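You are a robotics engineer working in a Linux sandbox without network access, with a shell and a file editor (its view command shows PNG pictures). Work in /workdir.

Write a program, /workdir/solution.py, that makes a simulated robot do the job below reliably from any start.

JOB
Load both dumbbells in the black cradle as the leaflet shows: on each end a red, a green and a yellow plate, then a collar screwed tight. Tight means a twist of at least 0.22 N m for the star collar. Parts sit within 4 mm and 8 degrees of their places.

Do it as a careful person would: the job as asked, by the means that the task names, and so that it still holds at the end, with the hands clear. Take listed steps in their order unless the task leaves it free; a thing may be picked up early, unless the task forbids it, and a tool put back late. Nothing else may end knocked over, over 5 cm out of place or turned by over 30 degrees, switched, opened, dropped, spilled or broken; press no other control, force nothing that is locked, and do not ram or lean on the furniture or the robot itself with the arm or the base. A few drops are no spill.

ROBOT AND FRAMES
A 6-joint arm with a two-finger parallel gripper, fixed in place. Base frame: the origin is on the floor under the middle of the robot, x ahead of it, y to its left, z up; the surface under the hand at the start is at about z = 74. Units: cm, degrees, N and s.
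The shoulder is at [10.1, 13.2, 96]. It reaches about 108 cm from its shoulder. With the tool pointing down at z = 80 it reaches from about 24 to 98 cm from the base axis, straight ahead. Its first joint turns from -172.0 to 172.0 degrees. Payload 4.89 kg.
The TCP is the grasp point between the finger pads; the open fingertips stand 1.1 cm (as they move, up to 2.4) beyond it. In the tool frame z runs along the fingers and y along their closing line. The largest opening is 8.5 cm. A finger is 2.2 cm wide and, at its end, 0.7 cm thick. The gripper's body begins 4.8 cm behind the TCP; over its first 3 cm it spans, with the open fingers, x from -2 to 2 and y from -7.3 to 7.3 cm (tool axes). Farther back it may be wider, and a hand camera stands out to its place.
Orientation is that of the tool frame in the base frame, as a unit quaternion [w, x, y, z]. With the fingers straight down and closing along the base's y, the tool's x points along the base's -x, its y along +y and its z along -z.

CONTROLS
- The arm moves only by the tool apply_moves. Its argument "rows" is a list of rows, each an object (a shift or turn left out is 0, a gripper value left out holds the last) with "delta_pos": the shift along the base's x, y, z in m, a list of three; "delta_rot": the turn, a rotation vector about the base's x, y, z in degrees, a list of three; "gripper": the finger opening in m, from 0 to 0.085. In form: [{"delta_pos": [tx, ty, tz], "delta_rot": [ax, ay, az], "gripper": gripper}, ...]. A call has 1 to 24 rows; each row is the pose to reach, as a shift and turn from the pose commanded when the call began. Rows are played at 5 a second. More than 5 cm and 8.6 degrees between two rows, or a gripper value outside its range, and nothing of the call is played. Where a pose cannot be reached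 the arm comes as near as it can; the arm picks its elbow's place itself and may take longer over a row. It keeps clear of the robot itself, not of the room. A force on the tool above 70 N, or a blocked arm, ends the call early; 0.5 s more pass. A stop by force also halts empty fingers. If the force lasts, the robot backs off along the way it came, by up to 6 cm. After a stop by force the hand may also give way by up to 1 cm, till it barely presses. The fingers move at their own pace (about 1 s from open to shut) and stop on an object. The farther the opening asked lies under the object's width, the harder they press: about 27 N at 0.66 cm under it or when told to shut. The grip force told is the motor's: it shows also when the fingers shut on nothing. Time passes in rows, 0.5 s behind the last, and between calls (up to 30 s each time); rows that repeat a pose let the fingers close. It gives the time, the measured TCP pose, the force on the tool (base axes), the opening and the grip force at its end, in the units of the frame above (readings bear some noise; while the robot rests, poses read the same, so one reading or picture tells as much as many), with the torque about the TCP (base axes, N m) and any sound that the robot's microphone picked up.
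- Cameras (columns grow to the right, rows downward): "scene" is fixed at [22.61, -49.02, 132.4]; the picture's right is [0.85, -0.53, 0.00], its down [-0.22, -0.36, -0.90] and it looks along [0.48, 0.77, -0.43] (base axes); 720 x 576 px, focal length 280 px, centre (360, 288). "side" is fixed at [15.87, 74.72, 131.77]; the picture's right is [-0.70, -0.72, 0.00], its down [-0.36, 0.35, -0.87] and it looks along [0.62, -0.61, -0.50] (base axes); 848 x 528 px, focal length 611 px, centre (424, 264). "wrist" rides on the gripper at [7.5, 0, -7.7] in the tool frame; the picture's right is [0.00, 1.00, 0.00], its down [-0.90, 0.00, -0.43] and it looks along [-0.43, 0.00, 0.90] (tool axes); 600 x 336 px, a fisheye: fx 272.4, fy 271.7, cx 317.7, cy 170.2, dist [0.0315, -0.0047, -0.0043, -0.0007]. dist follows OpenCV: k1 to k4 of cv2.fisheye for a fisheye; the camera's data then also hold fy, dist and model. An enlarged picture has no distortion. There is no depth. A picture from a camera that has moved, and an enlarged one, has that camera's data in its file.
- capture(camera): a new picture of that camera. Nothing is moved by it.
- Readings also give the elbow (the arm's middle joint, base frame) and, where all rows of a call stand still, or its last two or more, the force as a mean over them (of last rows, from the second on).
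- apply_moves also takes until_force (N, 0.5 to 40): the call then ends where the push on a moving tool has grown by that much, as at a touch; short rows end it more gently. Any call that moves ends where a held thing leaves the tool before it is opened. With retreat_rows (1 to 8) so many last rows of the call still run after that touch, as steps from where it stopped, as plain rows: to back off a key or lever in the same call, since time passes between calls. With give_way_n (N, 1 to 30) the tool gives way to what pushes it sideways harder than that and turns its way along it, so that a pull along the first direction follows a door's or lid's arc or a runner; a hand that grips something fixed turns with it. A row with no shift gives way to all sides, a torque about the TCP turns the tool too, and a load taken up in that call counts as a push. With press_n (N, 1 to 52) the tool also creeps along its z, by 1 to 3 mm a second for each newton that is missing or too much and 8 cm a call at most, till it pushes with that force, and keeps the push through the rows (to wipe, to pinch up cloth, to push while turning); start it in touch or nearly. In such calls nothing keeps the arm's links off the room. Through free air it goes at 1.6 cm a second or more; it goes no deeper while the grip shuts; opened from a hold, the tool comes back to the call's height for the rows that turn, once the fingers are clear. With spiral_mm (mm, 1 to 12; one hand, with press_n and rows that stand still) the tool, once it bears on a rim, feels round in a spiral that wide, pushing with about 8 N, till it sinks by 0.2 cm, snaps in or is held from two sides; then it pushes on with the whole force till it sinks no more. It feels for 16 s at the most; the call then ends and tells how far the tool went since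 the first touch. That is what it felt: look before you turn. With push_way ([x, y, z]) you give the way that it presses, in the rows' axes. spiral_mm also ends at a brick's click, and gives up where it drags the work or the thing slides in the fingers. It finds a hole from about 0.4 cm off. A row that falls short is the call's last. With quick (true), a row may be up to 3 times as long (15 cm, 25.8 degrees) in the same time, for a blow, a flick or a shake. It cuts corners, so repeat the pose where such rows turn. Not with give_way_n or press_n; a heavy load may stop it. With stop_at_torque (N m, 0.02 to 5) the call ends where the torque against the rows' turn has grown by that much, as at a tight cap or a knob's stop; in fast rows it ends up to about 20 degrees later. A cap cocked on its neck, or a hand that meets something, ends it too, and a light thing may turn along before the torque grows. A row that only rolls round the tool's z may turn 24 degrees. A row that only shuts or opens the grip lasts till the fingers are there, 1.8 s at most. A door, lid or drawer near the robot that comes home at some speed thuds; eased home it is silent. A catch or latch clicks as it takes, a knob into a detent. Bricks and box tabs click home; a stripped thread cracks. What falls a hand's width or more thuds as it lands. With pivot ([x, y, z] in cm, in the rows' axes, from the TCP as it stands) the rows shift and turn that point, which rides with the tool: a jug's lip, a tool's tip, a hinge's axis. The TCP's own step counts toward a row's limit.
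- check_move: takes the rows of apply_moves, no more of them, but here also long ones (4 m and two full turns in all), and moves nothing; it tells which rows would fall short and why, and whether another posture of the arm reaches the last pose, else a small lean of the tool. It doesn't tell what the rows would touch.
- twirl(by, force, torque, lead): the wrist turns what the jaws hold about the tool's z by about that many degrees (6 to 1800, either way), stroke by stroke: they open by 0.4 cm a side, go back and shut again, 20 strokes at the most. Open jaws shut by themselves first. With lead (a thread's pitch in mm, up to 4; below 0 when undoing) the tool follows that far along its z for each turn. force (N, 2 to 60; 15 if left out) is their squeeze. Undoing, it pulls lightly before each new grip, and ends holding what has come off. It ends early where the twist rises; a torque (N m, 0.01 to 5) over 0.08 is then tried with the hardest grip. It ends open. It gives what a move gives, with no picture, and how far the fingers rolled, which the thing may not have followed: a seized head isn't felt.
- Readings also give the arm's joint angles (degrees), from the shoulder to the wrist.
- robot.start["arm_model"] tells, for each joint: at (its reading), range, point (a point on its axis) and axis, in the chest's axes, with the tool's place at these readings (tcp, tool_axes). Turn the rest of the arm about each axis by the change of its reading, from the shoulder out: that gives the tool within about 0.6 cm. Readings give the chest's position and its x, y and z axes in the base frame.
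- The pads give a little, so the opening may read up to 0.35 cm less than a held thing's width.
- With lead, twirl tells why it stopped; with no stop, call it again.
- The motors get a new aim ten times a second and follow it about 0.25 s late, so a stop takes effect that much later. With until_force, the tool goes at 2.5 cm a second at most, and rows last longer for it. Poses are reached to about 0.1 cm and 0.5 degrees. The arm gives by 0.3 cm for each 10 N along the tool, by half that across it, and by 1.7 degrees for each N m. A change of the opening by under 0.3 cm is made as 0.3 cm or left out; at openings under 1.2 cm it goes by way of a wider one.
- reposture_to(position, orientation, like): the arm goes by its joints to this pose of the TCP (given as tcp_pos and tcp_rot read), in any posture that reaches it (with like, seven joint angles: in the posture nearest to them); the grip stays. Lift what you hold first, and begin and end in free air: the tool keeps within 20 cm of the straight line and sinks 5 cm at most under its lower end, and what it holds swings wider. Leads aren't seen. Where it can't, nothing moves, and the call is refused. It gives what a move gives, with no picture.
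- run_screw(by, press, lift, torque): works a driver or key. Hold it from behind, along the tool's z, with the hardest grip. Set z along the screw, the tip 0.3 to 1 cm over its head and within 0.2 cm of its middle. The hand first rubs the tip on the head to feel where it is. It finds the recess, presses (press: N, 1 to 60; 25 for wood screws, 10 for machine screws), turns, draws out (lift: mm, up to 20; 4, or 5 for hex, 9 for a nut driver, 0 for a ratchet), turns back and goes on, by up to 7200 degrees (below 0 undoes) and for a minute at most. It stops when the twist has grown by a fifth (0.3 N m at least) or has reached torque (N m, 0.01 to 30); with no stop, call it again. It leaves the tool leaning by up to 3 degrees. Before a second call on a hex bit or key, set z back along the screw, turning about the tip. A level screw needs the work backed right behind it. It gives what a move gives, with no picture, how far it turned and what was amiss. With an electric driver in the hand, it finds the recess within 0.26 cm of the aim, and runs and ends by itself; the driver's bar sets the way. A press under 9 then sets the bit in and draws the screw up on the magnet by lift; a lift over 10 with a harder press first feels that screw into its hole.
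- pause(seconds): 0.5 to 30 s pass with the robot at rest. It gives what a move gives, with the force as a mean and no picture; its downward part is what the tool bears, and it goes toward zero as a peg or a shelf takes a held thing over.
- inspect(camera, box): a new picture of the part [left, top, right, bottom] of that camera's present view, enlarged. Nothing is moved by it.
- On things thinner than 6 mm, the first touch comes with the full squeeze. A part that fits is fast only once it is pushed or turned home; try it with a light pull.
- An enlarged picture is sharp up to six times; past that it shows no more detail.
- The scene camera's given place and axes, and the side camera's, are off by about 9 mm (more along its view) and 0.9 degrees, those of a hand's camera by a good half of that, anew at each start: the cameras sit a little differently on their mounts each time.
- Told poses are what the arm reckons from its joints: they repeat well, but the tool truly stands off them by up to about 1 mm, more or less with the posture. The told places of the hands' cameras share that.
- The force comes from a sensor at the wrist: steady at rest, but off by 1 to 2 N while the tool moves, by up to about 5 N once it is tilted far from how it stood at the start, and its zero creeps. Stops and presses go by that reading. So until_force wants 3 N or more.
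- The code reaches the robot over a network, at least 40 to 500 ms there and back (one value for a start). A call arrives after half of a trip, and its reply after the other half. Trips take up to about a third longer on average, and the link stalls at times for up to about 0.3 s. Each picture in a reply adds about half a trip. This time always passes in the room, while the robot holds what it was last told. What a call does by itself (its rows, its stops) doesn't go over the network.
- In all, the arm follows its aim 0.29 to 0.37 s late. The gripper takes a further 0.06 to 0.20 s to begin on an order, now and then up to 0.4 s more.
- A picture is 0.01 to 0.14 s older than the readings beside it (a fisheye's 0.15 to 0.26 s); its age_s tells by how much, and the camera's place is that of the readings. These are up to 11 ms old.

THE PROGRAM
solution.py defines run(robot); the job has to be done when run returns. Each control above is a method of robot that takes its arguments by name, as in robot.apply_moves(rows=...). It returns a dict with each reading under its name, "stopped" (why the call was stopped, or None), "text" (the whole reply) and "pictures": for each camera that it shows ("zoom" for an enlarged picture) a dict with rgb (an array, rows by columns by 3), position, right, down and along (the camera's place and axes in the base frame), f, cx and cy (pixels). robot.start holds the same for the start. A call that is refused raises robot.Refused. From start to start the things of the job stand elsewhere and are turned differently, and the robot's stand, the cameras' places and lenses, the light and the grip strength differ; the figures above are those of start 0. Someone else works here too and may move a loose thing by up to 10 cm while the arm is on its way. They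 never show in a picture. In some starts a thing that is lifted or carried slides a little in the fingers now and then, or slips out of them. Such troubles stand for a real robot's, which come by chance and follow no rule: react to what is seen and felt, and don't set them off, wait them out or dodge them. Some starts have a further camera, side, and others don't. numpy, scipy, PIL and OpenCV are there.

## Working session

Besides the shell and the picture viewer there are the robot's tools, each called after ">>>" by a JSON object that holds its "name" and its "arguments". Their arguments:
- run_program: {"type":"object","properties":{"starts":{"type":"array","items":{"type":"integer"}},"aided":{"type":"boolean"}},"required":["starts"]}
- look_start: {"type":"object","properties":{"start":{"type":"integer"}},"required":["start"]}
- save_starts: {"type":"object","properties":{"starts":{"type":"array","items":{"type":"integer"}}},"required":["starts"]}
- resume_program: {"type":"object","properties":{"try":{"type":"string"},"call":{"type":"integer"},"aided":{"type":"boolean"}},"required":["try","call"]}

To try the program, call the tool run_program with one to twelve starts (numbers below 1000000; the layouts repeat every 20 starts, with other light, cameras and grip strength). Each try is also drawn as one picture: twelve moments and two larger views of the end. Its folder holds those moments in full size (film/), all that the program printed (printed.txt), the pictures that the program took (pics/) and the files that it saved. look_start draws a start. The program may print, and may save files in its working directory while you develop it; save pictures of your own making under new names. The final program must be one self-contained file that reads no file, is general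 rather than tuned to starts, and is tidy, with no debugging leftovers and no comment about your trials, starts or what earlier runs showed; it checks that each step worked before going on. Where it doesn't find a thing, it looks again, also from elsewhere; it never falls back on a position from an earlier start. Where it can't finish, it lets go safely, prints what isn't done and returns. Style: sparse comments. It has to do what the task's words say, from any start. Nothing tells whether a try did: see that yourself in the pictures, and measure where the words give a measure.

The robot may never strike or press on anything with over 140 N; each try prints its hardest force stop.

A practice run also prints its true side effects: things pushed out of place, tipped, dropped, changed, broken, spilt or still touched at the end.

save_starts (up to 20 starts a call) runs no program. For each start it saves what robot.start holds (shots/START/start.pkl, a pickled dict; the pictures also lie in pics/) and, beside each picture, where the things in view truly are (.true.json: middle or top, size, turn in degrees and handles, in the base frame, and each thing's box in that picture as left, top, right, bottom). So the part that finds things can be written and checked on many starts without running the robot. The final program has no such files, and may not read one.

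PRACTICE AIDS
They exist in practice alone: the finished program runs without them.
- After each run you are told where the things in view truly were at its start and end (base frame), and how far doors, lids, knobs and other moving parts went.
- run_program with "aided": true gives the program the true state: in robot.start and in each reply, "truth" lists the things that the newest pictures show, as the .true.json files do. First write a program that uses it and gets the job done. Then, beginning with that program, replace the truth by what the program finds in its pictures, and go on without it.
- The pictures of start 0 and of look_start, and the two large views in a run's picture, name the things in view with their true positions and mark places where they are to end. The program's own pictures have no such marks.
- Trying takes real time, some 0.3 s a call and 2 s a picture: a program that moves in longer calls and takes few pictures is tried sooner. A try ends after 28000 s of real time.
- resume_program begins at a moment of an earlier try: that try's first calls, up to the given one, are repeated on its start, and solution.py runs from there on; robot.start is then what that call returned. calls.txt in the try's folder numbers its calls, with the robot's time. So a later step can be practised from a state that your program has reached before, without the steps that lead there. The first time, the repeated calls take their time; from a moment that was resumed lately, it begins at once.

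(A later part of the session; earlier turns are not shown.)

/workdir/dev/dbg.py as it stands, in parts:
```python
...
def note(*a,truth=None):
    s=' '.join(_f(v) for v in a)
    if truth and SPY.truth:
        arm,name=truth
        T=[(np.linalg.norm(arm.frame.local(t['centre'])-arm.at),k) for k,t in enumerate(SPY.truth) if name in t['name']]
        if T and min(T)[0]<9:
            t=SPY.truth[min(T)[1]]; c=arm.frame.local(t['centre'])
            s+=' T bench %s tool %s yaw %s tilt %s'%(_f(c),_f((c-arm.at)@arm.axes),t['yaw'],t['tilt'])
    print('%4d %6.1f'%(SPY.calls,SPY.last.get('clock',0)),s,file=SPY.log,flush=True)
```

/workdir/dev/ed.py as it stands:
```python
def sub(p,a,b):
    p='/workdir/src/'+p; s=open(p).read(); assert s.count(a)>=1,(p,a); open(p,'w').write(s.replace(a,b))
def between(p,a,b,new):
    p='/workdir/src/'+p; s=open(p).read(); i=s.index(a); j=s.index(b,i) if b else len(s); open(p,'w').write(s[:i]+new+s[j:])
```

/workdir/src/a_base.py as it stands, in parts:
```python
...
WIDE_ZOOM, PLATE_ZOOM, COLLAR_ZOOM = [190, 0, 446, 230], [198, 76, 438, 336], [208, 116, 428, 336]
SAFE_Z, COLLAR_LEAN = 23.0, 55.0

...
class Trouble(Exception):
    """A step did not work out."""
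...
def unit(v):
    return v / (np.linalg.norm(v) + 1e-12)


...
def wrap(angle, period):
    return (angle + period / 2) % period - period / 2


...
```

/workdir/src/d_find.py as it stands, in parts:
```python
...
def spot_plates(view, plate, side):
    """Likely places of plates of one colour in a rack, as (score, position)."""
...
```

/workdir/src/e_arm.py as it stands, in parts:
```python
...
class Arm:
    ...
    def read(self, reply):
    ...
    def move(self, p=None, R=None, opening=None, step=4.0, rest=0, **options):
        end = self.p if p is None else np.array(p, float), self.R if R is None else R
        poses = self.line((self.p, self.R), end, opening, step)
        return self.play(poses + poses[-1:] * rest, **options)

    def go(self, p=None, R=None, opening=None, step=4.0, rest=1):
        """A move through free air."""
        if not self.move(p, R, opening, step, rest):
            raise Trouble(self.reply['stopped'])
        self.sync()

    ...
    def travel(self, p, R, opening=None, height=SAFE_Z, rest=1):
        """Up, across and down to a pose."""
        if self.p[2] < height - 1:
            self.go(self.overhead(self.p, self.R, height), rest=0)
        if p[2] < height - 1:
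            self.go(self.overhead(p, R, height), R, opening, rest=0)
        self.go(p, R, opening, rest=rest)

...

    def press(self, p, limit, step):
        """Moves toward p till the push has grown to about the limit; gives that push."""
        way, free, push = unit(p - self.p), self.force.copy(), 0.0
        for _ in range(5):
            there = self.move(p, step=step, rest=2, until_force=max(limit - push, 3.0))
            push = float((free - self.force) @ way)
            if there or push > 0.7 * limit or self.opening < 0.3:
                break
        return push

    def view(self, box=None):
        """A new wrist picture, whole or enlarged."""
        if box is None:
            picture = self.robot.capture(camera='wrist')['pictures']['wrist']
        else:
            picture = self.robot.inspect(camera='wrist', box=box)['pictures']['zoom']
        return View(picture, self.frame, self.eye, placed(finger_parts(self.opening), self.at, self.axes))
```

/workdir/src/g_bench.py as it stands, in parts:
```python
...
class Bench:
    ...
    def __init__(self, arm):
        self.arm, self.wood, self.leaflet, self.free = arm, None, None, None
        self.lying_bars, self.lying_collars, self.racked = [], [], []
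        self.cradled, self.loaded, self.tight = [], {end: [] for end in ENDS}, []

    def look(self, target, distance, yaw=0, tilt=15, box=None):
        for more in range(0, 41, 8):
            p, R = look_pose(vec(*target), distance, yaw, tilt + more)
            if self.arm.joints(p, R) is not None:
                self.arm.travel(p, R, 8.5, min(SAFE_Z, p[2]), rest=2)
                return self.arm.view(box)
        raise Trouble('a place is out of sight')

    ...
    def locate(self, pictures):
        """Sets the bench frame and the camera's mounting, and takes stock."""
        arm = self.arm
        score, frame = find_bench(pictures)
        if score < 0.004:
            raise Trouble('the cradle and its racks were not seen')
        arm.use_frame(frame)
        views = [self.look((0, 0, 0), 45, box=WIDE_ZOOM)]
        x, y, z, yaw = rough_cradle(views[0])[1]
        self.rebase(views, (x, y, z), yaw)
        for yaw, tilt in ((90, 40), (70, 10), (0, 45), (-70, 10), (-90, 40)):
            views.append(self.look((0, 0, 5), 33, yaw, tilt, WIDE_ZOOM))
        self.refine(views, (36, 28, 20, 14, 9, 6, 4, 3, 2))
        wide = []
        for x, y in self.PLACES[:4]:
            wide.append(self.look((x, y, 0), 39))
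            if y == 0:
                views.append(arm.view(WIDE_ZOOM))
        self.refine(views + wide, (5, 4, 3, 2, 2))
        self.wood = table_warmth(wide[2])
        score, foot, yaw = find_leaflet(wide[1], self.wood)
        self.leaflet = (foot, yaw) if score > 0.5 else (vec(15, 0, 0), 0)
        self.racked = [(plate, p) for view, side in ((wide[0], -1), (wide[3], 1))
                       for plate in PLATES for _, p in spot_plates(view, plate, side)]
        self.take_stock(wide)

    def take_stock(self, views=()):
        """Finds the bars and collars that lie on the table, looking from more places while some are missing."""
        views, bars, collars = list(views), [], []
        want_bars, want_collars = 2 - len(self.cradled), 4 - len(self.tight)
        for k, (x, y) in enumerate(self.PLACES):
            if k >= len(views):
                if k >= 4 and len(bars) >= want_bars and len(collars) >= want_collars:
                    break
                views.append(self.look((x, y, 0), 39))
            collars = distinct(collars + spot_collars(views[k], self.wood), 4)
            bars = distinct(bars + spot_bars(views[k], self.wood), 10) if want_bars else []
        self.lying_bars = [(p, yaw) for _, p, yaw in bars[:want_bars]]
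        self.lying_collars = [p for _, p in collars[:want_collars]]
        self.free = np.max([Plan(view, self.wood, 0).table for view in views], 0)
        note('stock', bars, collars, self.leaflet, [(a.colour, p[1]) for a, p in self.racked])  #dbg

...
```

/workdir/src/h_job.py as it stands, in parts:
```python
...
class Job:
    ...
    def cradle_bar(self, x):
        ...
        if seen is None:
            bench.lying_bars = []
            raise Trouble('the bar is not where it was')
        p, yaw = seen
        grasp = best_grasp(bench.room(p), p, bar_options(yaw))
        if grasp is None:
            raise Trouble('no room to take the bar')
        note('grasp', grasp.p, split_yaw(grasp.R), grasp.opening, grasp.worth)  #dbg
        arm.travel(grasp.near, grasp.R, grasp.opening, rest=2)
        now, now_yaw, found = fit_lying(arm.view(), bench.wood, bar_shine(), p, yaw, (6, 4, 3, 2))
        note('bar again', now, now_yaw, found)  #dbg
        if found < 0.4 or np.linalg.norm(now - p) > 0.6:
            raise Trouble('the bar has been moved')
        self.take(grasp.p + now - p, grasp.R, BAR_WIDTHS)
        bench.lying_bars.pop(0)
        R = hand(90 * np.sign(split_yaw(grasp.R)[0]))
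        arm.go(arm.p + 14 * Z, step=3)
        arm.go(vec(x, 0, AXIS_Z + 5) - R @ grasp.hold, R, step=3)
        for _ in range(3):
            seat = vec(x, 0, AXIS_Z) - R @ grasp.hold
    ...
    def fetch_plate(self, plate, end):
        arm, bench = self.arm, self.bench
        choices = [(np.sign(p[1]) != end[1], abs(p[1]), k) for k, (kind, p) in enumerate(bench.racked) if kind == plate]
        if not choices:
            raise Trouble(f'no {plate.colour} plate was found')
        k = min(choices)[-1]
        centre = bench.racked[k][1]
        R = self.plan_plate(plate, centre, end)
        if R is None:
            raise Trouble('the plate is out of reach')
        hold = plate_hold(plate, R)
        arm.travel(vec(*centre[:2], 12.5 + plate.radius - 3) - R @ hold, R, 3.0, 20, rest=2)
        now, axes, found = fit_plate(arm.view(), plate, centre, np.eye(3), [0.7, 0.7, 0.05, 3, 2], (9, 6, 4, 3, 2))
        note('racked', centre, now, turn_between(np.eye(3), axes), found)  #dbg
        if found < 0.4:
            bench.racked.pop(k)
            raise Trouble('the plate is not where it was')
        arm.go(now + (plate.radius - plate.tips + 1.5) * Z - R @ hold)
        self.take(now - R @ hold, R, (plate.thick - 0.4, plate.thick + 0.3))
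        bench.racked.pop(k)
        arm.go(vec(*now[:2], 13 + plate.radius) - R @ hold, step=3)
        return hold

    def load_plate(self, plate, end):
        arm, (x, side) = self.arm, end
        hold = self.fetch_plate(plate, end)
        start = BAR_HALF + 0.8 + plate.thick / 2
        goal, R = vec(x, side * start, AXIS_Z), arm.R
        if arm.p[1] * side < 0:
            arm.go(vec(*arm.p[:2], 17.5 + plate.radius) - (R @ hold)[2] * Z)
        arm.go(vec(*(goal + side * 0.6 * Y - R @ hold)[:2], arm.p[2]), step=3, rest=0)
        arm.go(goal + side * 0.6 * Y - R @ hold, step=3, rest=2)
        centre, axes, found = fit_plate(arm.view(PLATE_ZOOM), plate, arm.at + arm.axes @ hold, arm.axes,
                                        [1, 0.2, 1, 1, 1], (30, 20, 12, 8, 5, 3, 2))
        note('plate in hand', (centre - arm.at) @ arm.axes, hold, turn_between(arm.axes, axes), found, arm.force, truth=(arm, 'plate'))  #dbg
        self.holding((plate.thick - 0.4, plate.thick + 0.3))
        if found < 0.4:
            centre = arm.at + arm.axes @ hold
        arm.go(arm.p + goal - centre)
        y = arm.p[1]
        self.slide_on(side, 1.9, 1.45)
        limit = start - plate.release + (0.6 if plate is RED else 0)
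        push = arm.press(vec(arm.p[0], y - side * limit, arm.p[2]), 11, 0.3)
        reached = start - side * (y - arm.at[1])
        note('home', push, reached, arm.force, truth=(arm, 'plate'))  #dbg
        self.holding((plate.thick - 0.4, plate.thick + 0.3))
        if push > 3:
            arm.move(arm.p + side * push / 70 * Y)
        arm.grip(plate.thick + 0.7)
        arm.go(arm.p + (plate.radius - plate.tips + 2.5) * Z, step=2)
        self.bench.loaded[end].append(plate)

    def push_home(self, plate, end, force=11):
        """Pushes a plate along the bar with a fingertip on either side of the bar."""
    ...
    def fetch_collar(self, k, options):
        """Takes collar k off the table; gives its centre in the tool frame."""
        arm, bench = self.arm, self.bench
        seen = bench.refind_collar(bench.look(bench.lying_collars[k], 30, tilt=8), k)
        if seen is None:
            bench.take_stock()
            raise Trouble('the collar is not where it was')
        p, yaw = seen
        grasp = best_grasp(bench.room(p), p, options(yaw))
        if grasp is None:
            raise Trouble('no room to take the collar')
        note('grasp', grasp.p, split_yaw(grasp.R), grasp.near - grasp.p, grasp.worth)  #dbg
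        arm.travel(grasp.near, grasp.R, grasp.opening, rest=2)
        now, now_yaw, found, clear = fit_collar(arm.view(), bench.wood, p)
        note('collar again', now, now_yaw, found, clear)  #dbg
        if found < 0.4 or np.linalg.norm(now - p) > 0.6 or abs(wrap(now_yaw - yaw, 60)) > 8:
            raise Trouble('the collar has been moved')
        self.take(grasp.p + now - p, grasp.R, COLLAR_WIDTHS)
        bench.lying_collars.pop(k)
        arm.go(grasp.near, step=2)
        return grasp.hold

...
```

```bash
cd /workdir && cat runs/014_start9/replies.txt | cut -c1-250; tail -3 runs/014_start9/log.txt | cut -c1-600
```

```text
1 apply_moves {'rows': 6} t 66.0 p [102.27, -3.95, 84.49] F [0.0, -0.1, 1.2] [-0.08, -0.06, 1.3] T [-0.01, 0.14, 0.05] w 7.03 | None | None
      near star collar [102.3, -3.9, 74.9] -83.0 0
2 apply_moves {'rows': 6} t 68.1 p [102.24, -3.94, 83.49] F [-0.2, -0.5, 1.9] [-0.23, -0.37, 1.85] T [0.04, 0.15, 0.03] w 7.03 | None | None
      near star collar [102.3, -3.9, 74.9] -83.0 0
3 apply_moves {'rows': 6} t 70.3 p [102.24, -3.92, 82.47] F [-0.8, 0.0, 1.3] [-0.66, -0.1, 1.32] T [-0.02, 0.03, -0.01] w 7.03 | None | None
      near star collar [101.0, 2.1, 74.9] -82.0 0
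4 apply_moves {'rows': 6} t 72.5 p [102.25, -3.91, 81.51] F [0.0, 0.4, 1.6] [-0.21, 0.2, 1.55] T [-0.07, 0.18, -0.03] w 7.03 | None | None
      near star collar [101.0, 2.1, 74.9] -82.0 0
5 capture {'camera': 'wrist'} t None p None F None None T None w None | None | None
6 apply_moves {'rows': 6} t 75.0 p [102.2, -3.96, 80.55] F [0.0, 0.5, 2.5] [-0.07, 0.48, 2.39] T [-0.1, 0.22, -0.03] w 7.03 | None | None
      near star collar [101.0, 2.1, 74.9] -82.0 0
7 apply_moves {'rows': 6} t 77.2 p [102.16, -3.91, 79.54] F [-0.3, 0.0, 1.7] [-0.41, -0.07, 1.56] T [-0.04, 0.15, 0.01] w 7.03 | None | None
      near star collar [101.0, 2.1, 74.9] -82.0 0
8 apply_moves {'rows': 6} t 79.3 p [102.09, -3.95, 78.47] F [-0.4, -0.2, 1.7] [-0.32, -0.06, 1.62] T [0.01, 0.11, 0.01] w 7.03 | None | None
      near star collar [101.0, 2.1, 74.9] -82.0 0
9 capture {'camera': 'wrist'} t None p None F None None T None w None | None | None
10 apply_moves {'rows': 6} t 81.8 p [102.11, -3.98, 77.71] F [-0.5, -0.6, 5.9] [-0.66, -0.7, 5.53] T [0.15, 0.18, 0.02] w 7.03 | None | None
      near star collar [101.0, 2.1, 74.9] -82.0 0
11 apply_moves {'rows': 6} t 83.9 p [102.15, -3.95, 77.02] F [0.8, 0.9, 8.7] [0.35, 0.21, 10.46] T [0.25, 0.04, -0.03] w 7.15 | None | None
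      near star collar [101.1, 1.7, 75.5] -83.0 20
   9   79.3    shot 1 run/<module>/_run_code
  10   81.8 [17.90 -11.14 3.70] [-0.66 -0.70 5.53] clock: 81.8 tcp_pos: [102.11, -3.98, 77.71] tcp_rot: [0.244, -0.06, 0.968, 0.017] wrist_force: [-0.5, -0.6, 5.9] mean force: [-0.66, -0.7, 5.53] ft_torque: [0.15, 0.18, 0.02] gripper_width: 7.03 grip_force: 0.9 joint angles: [-12.8, 68.6, 0.0, 47.1, 142.5, 80.5, -17.6] elbow: [44.8, -8.1, 111.51] jo T bench [16.80 -5.06 0.89] tool [1.65 6.16 2.33] yaw -82.0 tilt 0
  11   83.9 [17.94 -11.11 3.01] [0.35 0.21 10.46] clock: 83.9 tcp_pos: [102.15, -3.95, 77.02] tcp_rot: [0.242, -0.057, 0.968, 0.017] wrist_force: [0.8, 0.9, 8.7] mean force: [0.35, 0.21, 10.46] ft_torque: [0.25, 0.04, -0.03] gripper_width: 7.15 grip_force: 2.7 joint angles: [-12.7, 69.3, 0.0, 46.6, 142.5, 80.6, -17.2] elbow: [44.88, -8.1, 111.01] j T bench [16.90 -5.46 1.49] tool [1.06 5.73 1.19] yaw -83.0 tilt 20
```

View /workdir/runs/014_start9/film.png

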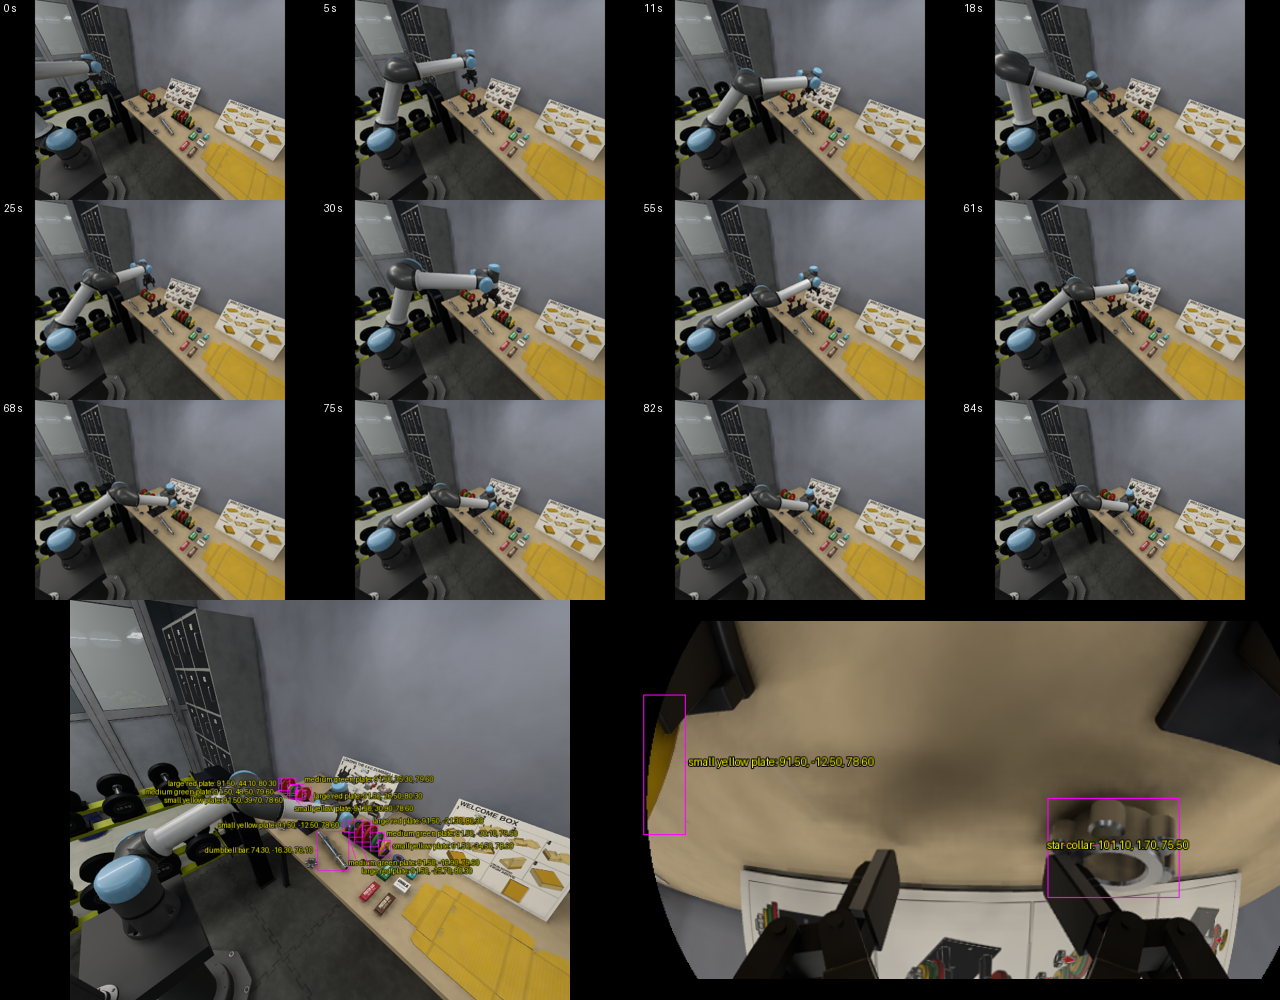

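```bash
cd /workdir && cat > /tmp/e1.py <<'E'
exec(open('/workdir/dev/ed.py').read())
between('e_arm.py','    def press(self','    def view(self','''    def press(self, p, limit, step):
        """Moves toward p till something pushes back with about the limit; gives that push."""
        way, free = unit(p - self.p), self.force.copy()
        for _ in range(10):
            if not self.move(p, step=step, rest=2, until_force=limit):
                if 'left the tool' in self.reply['stopped']:
                    raise Trouble('the part slipped out of the fingers')
                self.move(self.p + way * np.clip((p - self.p) @ way, 0.01, limit / STIFFNESS), rest=2)
            push = float((free - self.force) @ way)
            if push > 0.55 * limit or (p - self.p) @ way < 0.02:
                break
        return push

''')
sub('a_base.py','SAFE_Z, COLLAR_LEAN = 23.0, 55.0','SAFE_Z, COLLAR_LEAN, STIFFNESS = 23.0, 55.0, 45.0')
sub('g_bench.py','''        self.racked = [(plate, p) for view, side in ((wide[0], -1), (wide[3], 1))
                       for plate in PLATES for _, p in spot_plates(view, plate, side)]
        self.take_stock(wide)
''','''        self.check_racks((wide[0], wide[3]))
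        self.take_stock(wide)

    def check_racks(self, views=None):
        views = views or [self.look((-8, side * 29, 0), 39) for side in (-1, 1)]
        self.racked = [(plate, p) for view, side in zip(views, (-1, 1))
                       for plate in PLATES for _, p in spot_plates(view, plate, side)]
        note('racks', [(a.colour[0], p[1]) for a, p in self.racked])  #dbg
''')
sub('g_bench.py',", self.leaflet, [(a.colour, p[1]) for a, p in self.racked])",", self.leaflet)")
sub('h_job.py','''        arm.travel(grasp.near, grasp.R, grasp.opening, rest=2)
        now, now_yaw, found = fit_lying''','''        arm.travel(grasp.near, grasp.R, grasp.opening, rest=0)
        arm.go(grasp.p + 4 * Z, step=2, rest=2)
        now, now_yaw, found = fit_lying''')
sub('h_job.py',"note('bar again', now, now_yaw, found)","note('bar again', now, now_yaw, found, truth=(arm, 'bar'))")
sub('h_job.py','''        arm.travel(grasp.near, grasp.R, grasp.opening, rest=2)
        now, now_yaw, found, clear''','''        arm.travel(grasp.near, grasp.R, grasp.opening, rest=0)
        arm.go(grasp.p + 3.5 * unit(grasp.near - grasp.p), step=2, rest=2)
        now, now_yaw, found, clear''')
sub('h_job.py',"note('collar again', now, now_yaw, found, clear)","note('collar again', now, now_yaw, found, clear, truth=(arm, 'collar'))")
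sub('h_job.py',"if found < 0.4 or np.linalg.norm(now - p) > 0.6 or abs(wrap(now_yaw - yaw, 60)) > 8:","if found < 0.25 or np.linalg.norm(now - p) > 0.8 or abs(wrap(now_yaw - yaw, 60)) > 10:")
sub('h_job.py',"        if found < 0.4 or np.linalg.norm(now - p) > 0.6:","        if found < 0.3 or np.linalg.norm(now - p) > 0.8:")
sub('h_job.py','''        choices = [(np.sign(p[1]) != end[1], abs(p[1]), k)''','''        if bench.stale:
            bench.check_racks()
        bench.stale = True
        choices = [(np.sign(p[1]) != end[1], abs(p[1]), k)''')
sub('h_job.py',"        self.bench.loaded[end].append(plate)\n","        self.bench.loaded[end].append(plate)\n        self.bench.stale = False\n")
sub('g_bench.py',"        self.lying_bars, self.lying_collars, self.racked = [], [], []\n","        self.lying_bars, self.lying_collars, self.racked, self.stale = [], [], [], False\n")
E
python3 /tmp/e1.py && sed -i 's/if T and min(T)\[0\]<9:/if T and min(T)[0]<12:/' dev/dbg.py && ./build.sh
```

```text
1416 solution.py
```

>>> {"name": "run_program", "arguments": {"starts": [0,4,5,6,7,13,16,17], "aided": true}}

```text
start 0: the program ran to its end; ended at 2022 s after 804 calls; force stops 0; side effects: none; picture: runs/015_start0/film.png
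truly, at the start (base frame, cm): dumbbell bar middle [60.5, 36.4, 76.1], turned -173.0 degrees; large red plate middle [86.5, 44.1, 80.3], turned 0.0 degrees; medium green plate middle [86.5, 48.5, 79.6], turned 0.0 degrees; small yellow plate middle [86.5, 39.7, 78.6], turned 0.0 degrees; large red plate middle [86.5, 26.5, 80.3], turned 0.0 degrees; medium green plate middle [86.5, 35.3, 79.6], turned 0.0 degrees; small yellow plate middle [86.5, 30.9, 78.6], turned 0.0 degrees; dumbbell bar middle [70.7, -17.1, 76.1], turned 81.0 degrees; large red plate middle [86.5, -21.3, 80.3], turned 0.0 degrees; medium green plate middle [86.5, -16.9, 79.6], turned 0.0 degrees; small yellow plate middle [86.5, -12.5, 78.6], turned 0.0 degrees; large red plate middle [86.5, -25.7, 80.3], turned 0.0 degrees; medium green plate middle [86.5, -30.1, 79.6], turned 0.0 degrees; small yellow plate middle [86.5, -34.5, 78.6], turned 0.0 degrees; star collar middle [92.3, -1.7, 74.9], turned 178.0 degrees; star collar middle [67.2, 16.0, 74.9], turned 65.0 degrees
truly, at the end (base frame, cm): dumbbell bar middle [86.0, 6.9, 84.5], turned 0.0 degrees; large red plate middle [72.0, 14.8, 84.5], turned 180.0 degrees; medium green plate middle [72.1, -1.6, 84.5], turned 0.0 degrees; small yellow plate middle [72.0, 17.3, 84.5], turned 0.0 degrees; large red plate middle [86.0, 14.4, 84.6], turned 0.0 degrees; medium green plate middle [86.0, 15.7, 84.6], turned 0.0 degrees; small yellow plate middle [86.0, 16.9, 84.6], turned 0.0 degrees; dumbbell bar middle [72.0, 7.3, 84.5], turned 180.0 degrees; large red plate middle [85.9, -0.6, 84.5], turned 0.0 degrees; medium green plate middle [72.0, 16.1, 84.5], turned 0.0 degrees; small yellow plate middle [85.9, -3.2, 84.5], turned 0.0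 degrees; large red plate middle [72.1, -0.2, 84.5], turned 0.0 degrees; medium green plate middle [85.9, -2.0, 84.5], turned 0.0 degrees; small yellow plate middle [72.0, -2.8, 84.4], turned 0.0 degrees; star collar middle [72.0, -4.2, 84.5], turned -180.0 degrees; star collar middle [72.0, 18.8, 84.5], turned 0.0 degrees
Both dumbbells are loaded and their collars are tight.

start 4: the program ran to its end; ended at 2085 s after 1092 calls; force stops 0; side effects: none; picture: runs/015_start4/film.png
truly, at the start (base frame, cm): dumbbell bar middle [63.3, 30.7, 76.1], turned 173.0 degrees; large red plate middle [86.5, 44.1, 80.3], turned 0.0 degrees; medium green plate middle [86.5, 48.5, 79.6], turned 0.0 degrees; small yellow plate middle [86.5, 39.7, 78.6], turned 0.0 degrees; large red plate middle [86.5, 26.5, 80.3], turned 0.0 degrees; medium green plate middle [86.5, 35.3, 79.6], turned 0.0 degrees; small yellow plate middle [86.5, 30.9, 78.6], turned 0.0 degrees; dumbbell bar middle [64.7, -20.4, 76.1], turned 87.0 degrees; large red plate middle [86.5, -21.3, 80.3], turned 0.0 degrees; medium green plate middle [86.5, -16.9, 79.6], turned 0.0 degrees; small yellow plate middle [86.5, -12.5, 78.6], turned 0.0 degrees; large red plate middle [86.5, -25.7, 80.3], turned 0.0 degrees; medium green plate middle [86.5, -30.1, 79.6], turned 0.0 degrees; small yellow plate middle [86.5, -34.5, 78.6], turned 0.0 degrees; star collar middle [62.1, 1.2, 74.9], turned 178.0 degrees; star collar middle [74.4, 24.9, 74.9], turned 175.0 degrees
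truly, at the end (base frame, cm): dumbbell bar middle [72.0, 6.7, 84.5], turned 0.0 degrees; large red plate middle [72.1, 14.2, 84.5], turned 0.0 degrees; medium green plate middle [72.1, 15.6, 84.5], turned 0.0 degrees; small yellow plate middle [72.1, 16.8, 84.5], turned 0.0 degrees; large red plate middle [86.0, 14.2, 84.4], turned -180.0 degrees; medium green plate middle [86.0, 15.6, 84.4], turned -180.0 degrees; small yellow plate middle [86.0, 16.8, 84.4], turned -180.0 degrees; dumbbell bar middle [86.0, 6.7, 84.5], turned 0.0 degrees; large red plate middle [86.0, -0.8, 84.4], turned -180.0 degrees; medium green plate middle [86.0, -2.2, 84.4], turned -180.0 degrees; small yellow plate middle [86.0, -3.4, 84.4], turned -180.0 degrees; large red plate middle [72.0, -0.8, 84.4], turned 0.0 degrees; medium green plate middle [72.0, -2.2, 84.4], turned 0.0 degrees; small yellow plate middle [72.0, -3.4, 84.4], turned 0.0 degrees; star collar middle [72.0, 18.2, 84.5], turned -180.0 degrees; star collar middle [86.0, 18.2, 84.5], turned 0.0 degrees
Not done: collar: the collar is not where it was

start 5: the program ran to its end; ended at 531 s after 233 calls; force stops 1, the hardest at 70 N; side effects: none; picture: runs/015_start5/film.png
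truly, at the start (base frame, cm): dumbbell bar middle [62.5, 31.8, 76.1], turned -176.0 degrees; large red plate middle [81.5, 39.1, 80.3], turned 0.0 degrees; medium green plate middle [81.5, 43.5, 79.6], turned 0.0 degrees; small yellow plate middle [81.5, 34.7, 78.6], turned 0.0 degrees; large red plate middle [81.5, 21.5, 80.3], turned 0.0 degrees; medium green plate middle [81.5, 30.3, 79.6], turned 0.0 degrees; small yellow plate middle [81.5, 25.9, 78.6], turned 0.0 degrees; dumbbell bar middle [54.9, -25.4, 76.1], turned 92.0 degrees; large red plate middle [81.5, -26.3, 80.3], turned 0.0 degrees; medium green plate middle [81.5, -21.9, 79.6], turned 0.0 degrees; small yellow plate middle [81.5, -17.5, 78.6], turned 0.0 degrees; large red plate middle [81.5, -30.7, 80.3], turned 0.0 degrees; medium green plate middle [81.5, -35.1, 79.6], turned 0.0 degrees; small yellow plate middle [81.5, -39.5, 78.6], turned 0.0 degrees; star collar middle [62.7, -11.4, 74.9], turned 175.0 degrees; star collar middle [71.0, 20.9, 74.9], turned -86.0 degrees
truly, at the end (base frame, cm): dumbbell bar middle [81.0, 2.2, 84.5], turned 0.0 degrees; large red plate middle [67.0, 9.2, 84.4], turned -179.0 degrees; medium green plate middle [67.0, 10.6, 84.4], turned 0.0 degrees; small yellow plate middle [81.5, 34.7, 78.6], turned 0.0 degrees; large red plate middle [81.0, 9.7, 84.4], turned -180.0 degrees; medium green plate middle [81.0, 11.0, 84.4], turned -180.0 degrees; small yellow plate middle [81.5, 25.9, 78.6], turned 0.0 degrees; dumbbell bar middle [67.0, 1.7, 84.5], turned -180.0 degrees; large red plate middle [81.0, -5.3, 84.4], turned -1.0 degrees; medium green plate middle [81.0, -13.2, 79.0], turned 165.0 degrees; small yellow plate middle [81.5, -17.5, 78.6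], turned 0.0 degrees; large red plate middle [67.0, -5.8, 84.4], turned 0.0 degrees; medium green plate middle [81.4, -13.2, 88.9], turned 174.0 degrees; small yellow plate middle [81.5, -39.5, 78.6], turned 0.0 degrees; star collar middle [62.7, -11.4, 74.9], turned 175.0 degrees; star collar middle [71.0, 20.9, 74.9], turned -86.0 degrees
Not done: green plate: no green plate was found

start 6: the program crashed; ended at 1073 s after 543 calls; force stops 0; side effects: db collar is still touched; picture: runs/015_start6/film.png
truly, at the start (base frame, cm): dumbbell bar middle [70.0, 31.8, 76.1], turned 176.0 degrees; large red plate middle [91.5, 39.1, 80.3], turned 0.0 degrees; medium green plate middle [91.5, 43.5, 79.6], turned 0.0 degrees; small yellow plate middle [91.5, 34.7, 78.6], turned 0.0 degrees; large red plate middle [91.5, 21.5, 80.3], turned 0.0 degrees; medium green plate middle [91.5, 30.3, 79.6], turned 0.0 degrees; small yellow plate middle [91.5, 25.9, 78.6], turned 0.0 degrees; dumbbell bar middle [70.4, -23.9, 76.1], turned 92.0 degrees; large red plate middle [91.5, -26.3, 80.3], turned 0.0 degrees; medium green plate middle [91.5, -21.9, 79.6], turned 0.0 degrees; small yellow plate middle [91.5, -17.5, 78.6], turned 0.0 degrees; large red plate middle [91.5, -30.7, 80.3], turned 0.0 degrees; medium green plate middle [91.5, -35.1, 79.6], turned 0.0 degrees; small yellow plate middle [91.5, -39.5, 78.6], turned 0.0 degrees; star collar middle [97.4, -9.9, 74.9], turned 130.0 degrees; star collar middle [95.7, 13.4, 74.9], turned 56.0 degrees
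truly, at the end (base frame, cm): dumbbell bar middle [77.0, 1.9, 84.5], turned 0.0 degrees; large red plate middle [77.0, 9.4, 84.4], turned 0.0 degrees; medium green plate middle [77.0, 10.8, 84.4], turned 180.0 degrees; small yellow plate middle [77.0, 12.0, 84.4], turned 180.0 degrees; large red plate middle [91.0, 9.3, 84.4], turned 180.0 degrees; medium green plate middle [91.0, 10.6, 84.4], turned 7.0 degrees; small yellow plate middle [91.0, 11.8, 84.4], turned 180.0 degrees; dumbbell bar middle [91.0, 1.8, 84.5], turned 0.0 degrees; large red plate middle [91.0, -5.7, 84.4], turned 0.0 degrees; medium green plate middle [91.0, -7.1, 84.4], turned -1.0 degrees; small yellow plate middle [91.0, -8.3, 84.4], turned -180.0 degrees; large red plate middle [77.0, -5.6, 84.4], turned 0.0 degrees; medium green plate middle [77.0, -6.9, 84.4], turned 0.0 degrees; small yellow plate middle [77.0, -8.1, 84.4], turned 180.0 degrees; star collar middle [68.0, 14.1, 74.9], turned 139.0 degrees; star collar middle [67.0, -7.0, 74.9], turned 90.0 degrees
Traceback (most recent call last):
  File "solution.py", line 1410, in run
    job.work(list(robot.start['pictures'].values()))
    ~~~~~~~~^^^^^^^^^^^^^^^^^^^^^^^^^^^^^^^^^^^^^^^^
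  File "solution.py", line 1357, in work
    self.attempt('collar', self.mount_collar, end)
    ~~~~~~~~~~~~^^^^^^^^^^^^^^^^^^^^^^^^^^^^^^^^^^
  File "solution.py", line 982, in attempt
    return step(*args)
  File "solution.py", line 1262, in mount_collar
    self.screw(end, hold, first, last, shift)
    ~~~~~~~~~~^^^^^^^^^^^^^^^^^^^^^^^^^^^^^^^
  File "solution.py", line 1303, in screw
    play(stroke(first, d, 0.05))
    ~~~~^^^^^^^^^^^^^^^^^^^^^^^^
  File "solution.py", line 1296, in play
    if not arm.play(poses + poses[-1:] * 2):
           ~~~~~~~~^^^^^^^^^^^^^^^^^^^^^^^^
  File "solution.py", line 612, in play
    self.read(self.robot.apply_moves(rows=rows, **options))
              ~~~~~~~~~~~~~~~~~~~~~~^^^^^^^^^^^^^^^^^^^^^^
  File "solution.py", line 1371, in g
    r=f(**kw); s.calls+=1
Refused: row 1 steps farther than a row can; nothing moved

start 7: the program ran to its end; ended at 128 s after 64 calls; force stops 0; side effects: none; picture: runs/015_start7/film.png
truly, at the start (base frame, cm): dumbbell bar middle [65.6, 14.2, 76.1], turned 159.0 degrees; large red plate middle [86.5, 29.1, 80.3], turned 0.0 degrees; medium green plate middle [86.5, 33.5, 79.6], turned 0.0 degrees; small yellow plate middle [86.5, 24.7, 78.6], turned 0.0 degrees; large red plate middle [86.5, 11.5, 80.3], turned 0.0 degrees; medium green plate middle [86.5, 20.3, 79.6], turned 0.0 degrees; small yellow plate middle [86.5, 15.9, 78.6], turned 0.0 degrees; dumbbell bar middle [65.2, -35.7, 76.1], turned 88.0 degrees; large red plate middle [86.5, -36.3, 80.3], turned 0.0 degrees; medium green plate middle [86.5, -31.9, 79.6], turned 0.0 degrees; small yellow plate middle [86.5, -27.5, 78.6], turned 0.0 degrees; large red plate middle [86.5, -40.7, 80.3],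 turned 0.0 degrees; medium green plate middle [86.5, -45.1, 79.6], turned 0.0 degrees; small yellow plate middle [86.5, -49.5, 78.6], turned 0.0 degrees; star collar middle [59.4, -12.2, 74.9], turned -30.0 degrees; star collar middle [84.3, 4.9, 74.9], turned 163.0 degrees
truly, at the end (base frame, cm): dumbbell bar middle [65.6, 14.2, 76.1], turned 159.0 degrees; large red plate middle [86.5, 29.1, 80.3], turned 0.0 degrees; medium green plate middle [86.5, 33.5, 79.6], turned 0.0 degrees; small yellow plate middle [86.5, 24.7, 78.6], turned 0.0 degrees; large red plate middle [86.5, 11.5, 80.3], turned 0.0 degrees; medium green plate middle [86.5, 20.3, 79.6], turned 0.0 degrees; small yellow plate middle [86.5, 15.9, 78.6], turned 0.0 degrees; dumbbell bar middle [65.2, -35.7, 76.1], turned 88.0 degrees; large red plate middle [86.5, -36.3, 80.3], turned 0.0 degrees; medium green plate middle [86.5, -31.9, 79.6], turned 0.0 degrees; small yellow plate middle [86.5, -27.5, 78.6], turned 0.0 degrees; large red plate middle [86.5, -40.7, 80.3], turned 0.0 degrees; medium green plate middle [86.5, -45.1, 79.6], turned 0.0 degrees; small yellow plate middle [86.5, -49.5, 78.6], turned 0.0 degrees; star collar middle [59.4, -12.2, 74.9], turned -30.0 degrees; star collar middle [84.3, 4.9, 74.9], turned 163.0 degrees
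Not done: collar: the collar has been moved

start 13: the program ran to its end; ended at 858 s after 365 calls; force stops 0; side effects: none; picture: runs/015_start13/film.png
truly, at the start (base frame, cm): dumbbell bar middle [60.2, 19.5, 76.1], turned -168.0 degrees; large red plate middle [81.5, 29.1, 80.3], turned 0.0 degrees; medium green plate middle [81.5, 33.5, 79.6], turned 0.0 degrees; small yellow plate middle [81.5, 24.7, 78.6], turned 0.0 degrees; large red plate middle [81.5, 11.5, 80.3], turned 0.0 degrees; medium green plate middle [81.5, 20.3, 79.6], turned 0.0 degrees; small yellow plate middle [81.5, 15.9, 78.6], turned 0.0 degrees; dumbbell bar middle [59.1, -37.8, 76.1], turned 96.0 degrees; large red plate middle [81.5, -36.3, 80.3], turned 0.0 degrees; medium green plate middle [81.5, -31.9, 79.6], turned 0.0 degrees; small yellow plate middle [81.5, -27.5, 78.6], turned 0.0 degrees; large red plate middle [81.5, -40.7, 80.3], turned 0.0 degrees; medium green plate middle [81.5, -45.1, 79.6], turned 0.0 degrees; small yellow plate middle [81.5, -49.5, 78.6], turned 0.0 degrees; star collar middle [56.7, -16.2, 74.9], turned 74.0 degrees; star collar middle [56.5, -1.2, 74.9], turned 136.0 degrees
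truly, at the end (base frame, cm): dumbbell bar middle [81.0, -8.0, 84.5], turned 180.0 degrees; large red plate middle [67.0, -0.8, 84.4], turned -179.0 degrees; medium green plate middle [67.0, 0.6, 84.4], turned -178.0 degrees; small yellow plate middle [67.0, 1.8, 84.4], turned -180.0 degrees; large red plate middle [81.0, -0.5, 84.4], turned 0.0 degrees; medium green plate middle [81.0, 0.8, 84.4], turned 0.0 degrees; small yellow plate middle [81.0, 2.0, 84.4], turned 0.0 degrees; dumbbell bar middle [67.0, -8.3, 84.5], turned 0.0 degrees; large red plate middle [81.0, -15.5, 84.4], turned 0.0 degrees; medium green plate middle [81.0, -16.9, 84.4], turned 0.0 degrees; small yellow plate middle [81.0, -19.9, 84.4], turned 0.0 degrees; large red plate middle [67.0, -15.8, 84.4], turned -180.0 degrees; medium green plate middle [67.0, -17.1, 84.4], turned -2.0 degrees; small yellow plate middle [81.0, -44.2, 77.5], turned -81.0 degrees; star collar middle [56.7, -16.2, 74.9], turned 74.0 degrees; star collar middle [56.5, -1.2, 74.9], turned 136.0 degrees
Not done: yellow plate: no yellow plate was found

start 16: the program ran to its end; ended at 1863 s after 808 calls; force stops 0; side effects: none; picture: runs/015_start16/film.png
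truly, at the start (base frame, cm): dumbbell bar middle [57.4, 13.9, 76.1], turned -168.0 degrees; large red plate middle [81.5, 24.1, 80.3], turned 0.0 degrees; medium green plate middle [81.5, 28.5, 79.6], turned 0.0 degrees; small yellow plate middle [81.5, 19.7, 78.6], turned 0.0 degrees; large red plate middle [81.5, 6.5, 80.3], turned 0.0 degrees; medium green plate middle [81.5, 15.3, 79.6], turned 0.0 degrees; small yellow plate middle [81.5, 10.9, 78.6], turned 0.0 degrees; dumbbell bar middle [56.7, -42.5, 76.1], turned 85.0 degrees; large red plate middle [81.5, -41.3, 80.3], turned 0.0 degrees; medium green plate middle [81.5, -36.9, 79.6], turned 0.0 degrees; small yellow plate middle [81.5, -32.5, 78.6], turned 0.0 degrees; large red plate middle [81.5, -45.7, 80.3], turned 0.0 degrees; medium green plate middle [81.5, -50.1, 79.6], turned 0.0 degrees; small yellow plate middle [81.5, -54.5, 78.6], turned 0.0 degrees; star collar middle [68.1, -31.4, 74.9], turned 34.0 degrees; star collar middle [84.5, -0.8, 74.9], turned 72.0 degrees
truly, at the end (base frame, cm): dumbbell bar middle [81.0, -13.2, 84.5], turned 0.0 degrees; large red plate middle [67.0, -5.7, 84.6], turned 0.0 degrees; medium green plate middle [67.0, -4.3, 84.6], turned 0.0 degrees; small yellow plate middle [67.0, -3.1, 84.5], turned 0.0 degrees; large red plate middle [81.0, -5.7, 84.5], turned 0.0 degrees; medium green plate middle [81.0, -4.4, 84.5], turned 0.0 degrees; small yellow plate middle [81.0, -3.2, 84.5], turned 0.0 degrees; dumbbell bar middle [67.0, -13.2, 84.5], turned 0.0 degrees; large red plate middle [81.0, -20.7, 84.5], turned 0.0 degrees; medium green plate middle [81.0, -22.1, 84.6], turned 0.0 degrees; small yellow plate middle [80.9, -23.3, 84.5], turned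 0.0 degrees; large red plate middle [66.9, -20.6, 84.5], turned 0.0 degrees; medium green plate middle [66.9, -22.0, 84.5], turned 0.0 degrees; small yellow plate middle [66.9, -23.2, 84.5], turned 0.0 degrees; star collar middle [81.0, -24.7, 84.5], turned -180.0 degrees; star collar middle [67.0, -24.6, 84.5], turned 0.0 degrees
Both dumbbells are loaded and their collars are tight.

start 17: the program ran to its end; ended at 131 s after 64 calls; force stops 0; side effects: none; picture: runs/015_start17/film.png
truly, at the start (base frame, cm): dumbbell bar middle [55.6, 27.3, 76.1], turned 173.0 degrees; large red plate middle [76.5, 39.1, 80.3], turned 0.0 degrees; medium green plate middle [76.5, 43.5, 79.6], turned 0.0 degrees; small yellow plate middle [76.5, 34.7, 78.6], turned 0.0 degrees; large red plate middle [76.5, 21.5, 80.3], turned 0.0 degrees; medium green plate middle [76.5, 30.3, 79.6], turned 0.0 degrees; small yellow plate middle [76.5, 25.9, 78.6], turned 0.0 degrees; dumbbell bar middle [50.1, -18.5, 76.1], turned 90.0 degrees; large red plate middle [76.5, -26.3, 80.3], turned 0.0 degrees; medium green plate middle [76.5, -21.9, 79.6], turned 0.0 degrees; small yellow plate middle [76.5, -17.5, 78.6], turned 0.0 degrees; large red plate middle [76.5, -30.7, 80.3], turned 0.0 degrees; medium green plate middle [76.5, -35.1, 79.6], turned 0.0 degrees; small yellow plate middle [76.5, -39.5, 78.6], turned 0.0 degrees; star collar middle [77.1, -11.1, 74.9], turned -12.0 degrees; star collar middle [51.6, 5.3, 74.9], turned 23.0 degrees
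truly, at the end (base frame, cm): dumbbell bar middle [55.6, 27.3, 76.1], turned 173.0 degrees; large red plate middle [76.5, 39.1, 80.3], turned 0.0 degrees; medium green plate middle [76.5, 43.5, 79.6], turned 0.0 degrees; small yellow plate middle [76.5, 34.7, 78.6], turned 0.0 degrees; large red plate middle [76.5, 21.5, 80.3], turned 0.0 degrees; medium green plate middle [76.5, 30.3, 79.6], turned 0.0 degrees; small yellow plate middle [76.5, 25.9, 78.6], turned 0.0 degrees; dumbbell bar middle [50.1, -18.5, 76.1], turned 90.0 degrees; large red plate middle [76.5, -26.3, 80.3], turned 0.0 degrees; medium green plate middle [76.5, -21.9, 79.6], turned 0.0 degrees; small yellow plate middle [76.5, -17.5, 78.6], turned 0.0 degrees; large red plate middle [76.5, -30.7, 80.3], turned 0.0 degrees; medium green plate middle [76.5, -35.1, 79.6], turned 0.0 degrees; small yellow plate middle [76.5, -39.5, 78.6], turned 0.0 degrees; star collar middle [77.1, -11.1, 74.9], turned -12.0 degrees; star collar middle [51.6, 5.3, 74.9], turned 23.0 degrees
Not done: collar: the collar is not where it was
```

```bash
cd /workdir; for s in 0 4 5 6 7 13 16 17; do echo "== $s"; grep "TROUBLE\|!!" runs/015_start$s/log.txt | cut -c1-200 | head -12; done
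```

```text
== 0
 259  568.4    !! stopped in row 5: the held thing left the tool; the commanded pose is now the measured one | sound: None
 259  568.4 TROUBLE green plate stopped in row 5: the held thing left the tool; the commanded pose is now the measured one
== 4
 594 1057.5 TROUBLE collar the bore did not find the bar
 873 1627.5 TROUBLE collar the bore did not find the bar
1043 2004.2 TROUBLE collar the collar is not where it was
1058 2029.0 TROUBLE collar the collar is not where it was
1073 2053.8 TROUBLE collar the collar is not where it was
1088 2078.6 TROUBLE collar the collar is not where it was
== 5
 200  458.4    !! stopped in row 5: the held thing left the tool; the commanded pose is now the measured one | sound: None
 200  458.4 TROUBLE green plate stopped in row 5: the held thing left the tool; the commanded pose is now the measured one
 216  495.3    !! stopped in row 6: the force on the tool passed its limit at 70 N (the readings are from after the stop); the commanded pose is now the measured one | sound: None
 216  495.3 TROUBLE green plate stopped in row 6: the force on the tool passed its limit at 70 N (the readings are from after the stop); the commanded pose is now the measured one
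 223  509.0 TROUBLE green plate no green plate was found
 229  523.3 TROUBLE green plate no green plate was found
== 6
== 7
  28   54.6 TROUBLE collar the collar has been moved
  38   76.5 TROUBLE collar the collar has been moved
  48   98.0 TROUBLE collar the collar has been moved
  58  119.9 TROUBLE collar the collar has been moved
== 13
 131  310.5    !! stopped in row 5: the held thing left the tool; the commanded pose is now the measured one | sound: None
 131  310.5 TROUBLE red plate stopped in row 5: the held thing left the tool; the commanded pose is now the measured one
 343  806.7    !! stopped in row 7: the held thing left the tool; the commanded pose is now the measured one | sound: None
 343  806.7 TROUBLE yellow plate stopped in row 7: the held thing left the tool; the commanded pose is now the measured one
 349  819.1 TROUBLE yellow plate no yellow plate was found
 355  834.2 TROUBLE yellow plate no yellow plate was found
 361  849.2 TROUBLE yellow plate no yellow plate was found
== 16
 100  180.5 TROUBLE bar the bar has been moved
== 17
  24   48.0 TROUBLE collar no room to take the collar
  36   72.6 TROUBLE collar the collar is not where it was
  48   98.6 TROUBLE collar the collar is not where it was
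  60  124.4 TROUBLE collar the collar is not where it was
```

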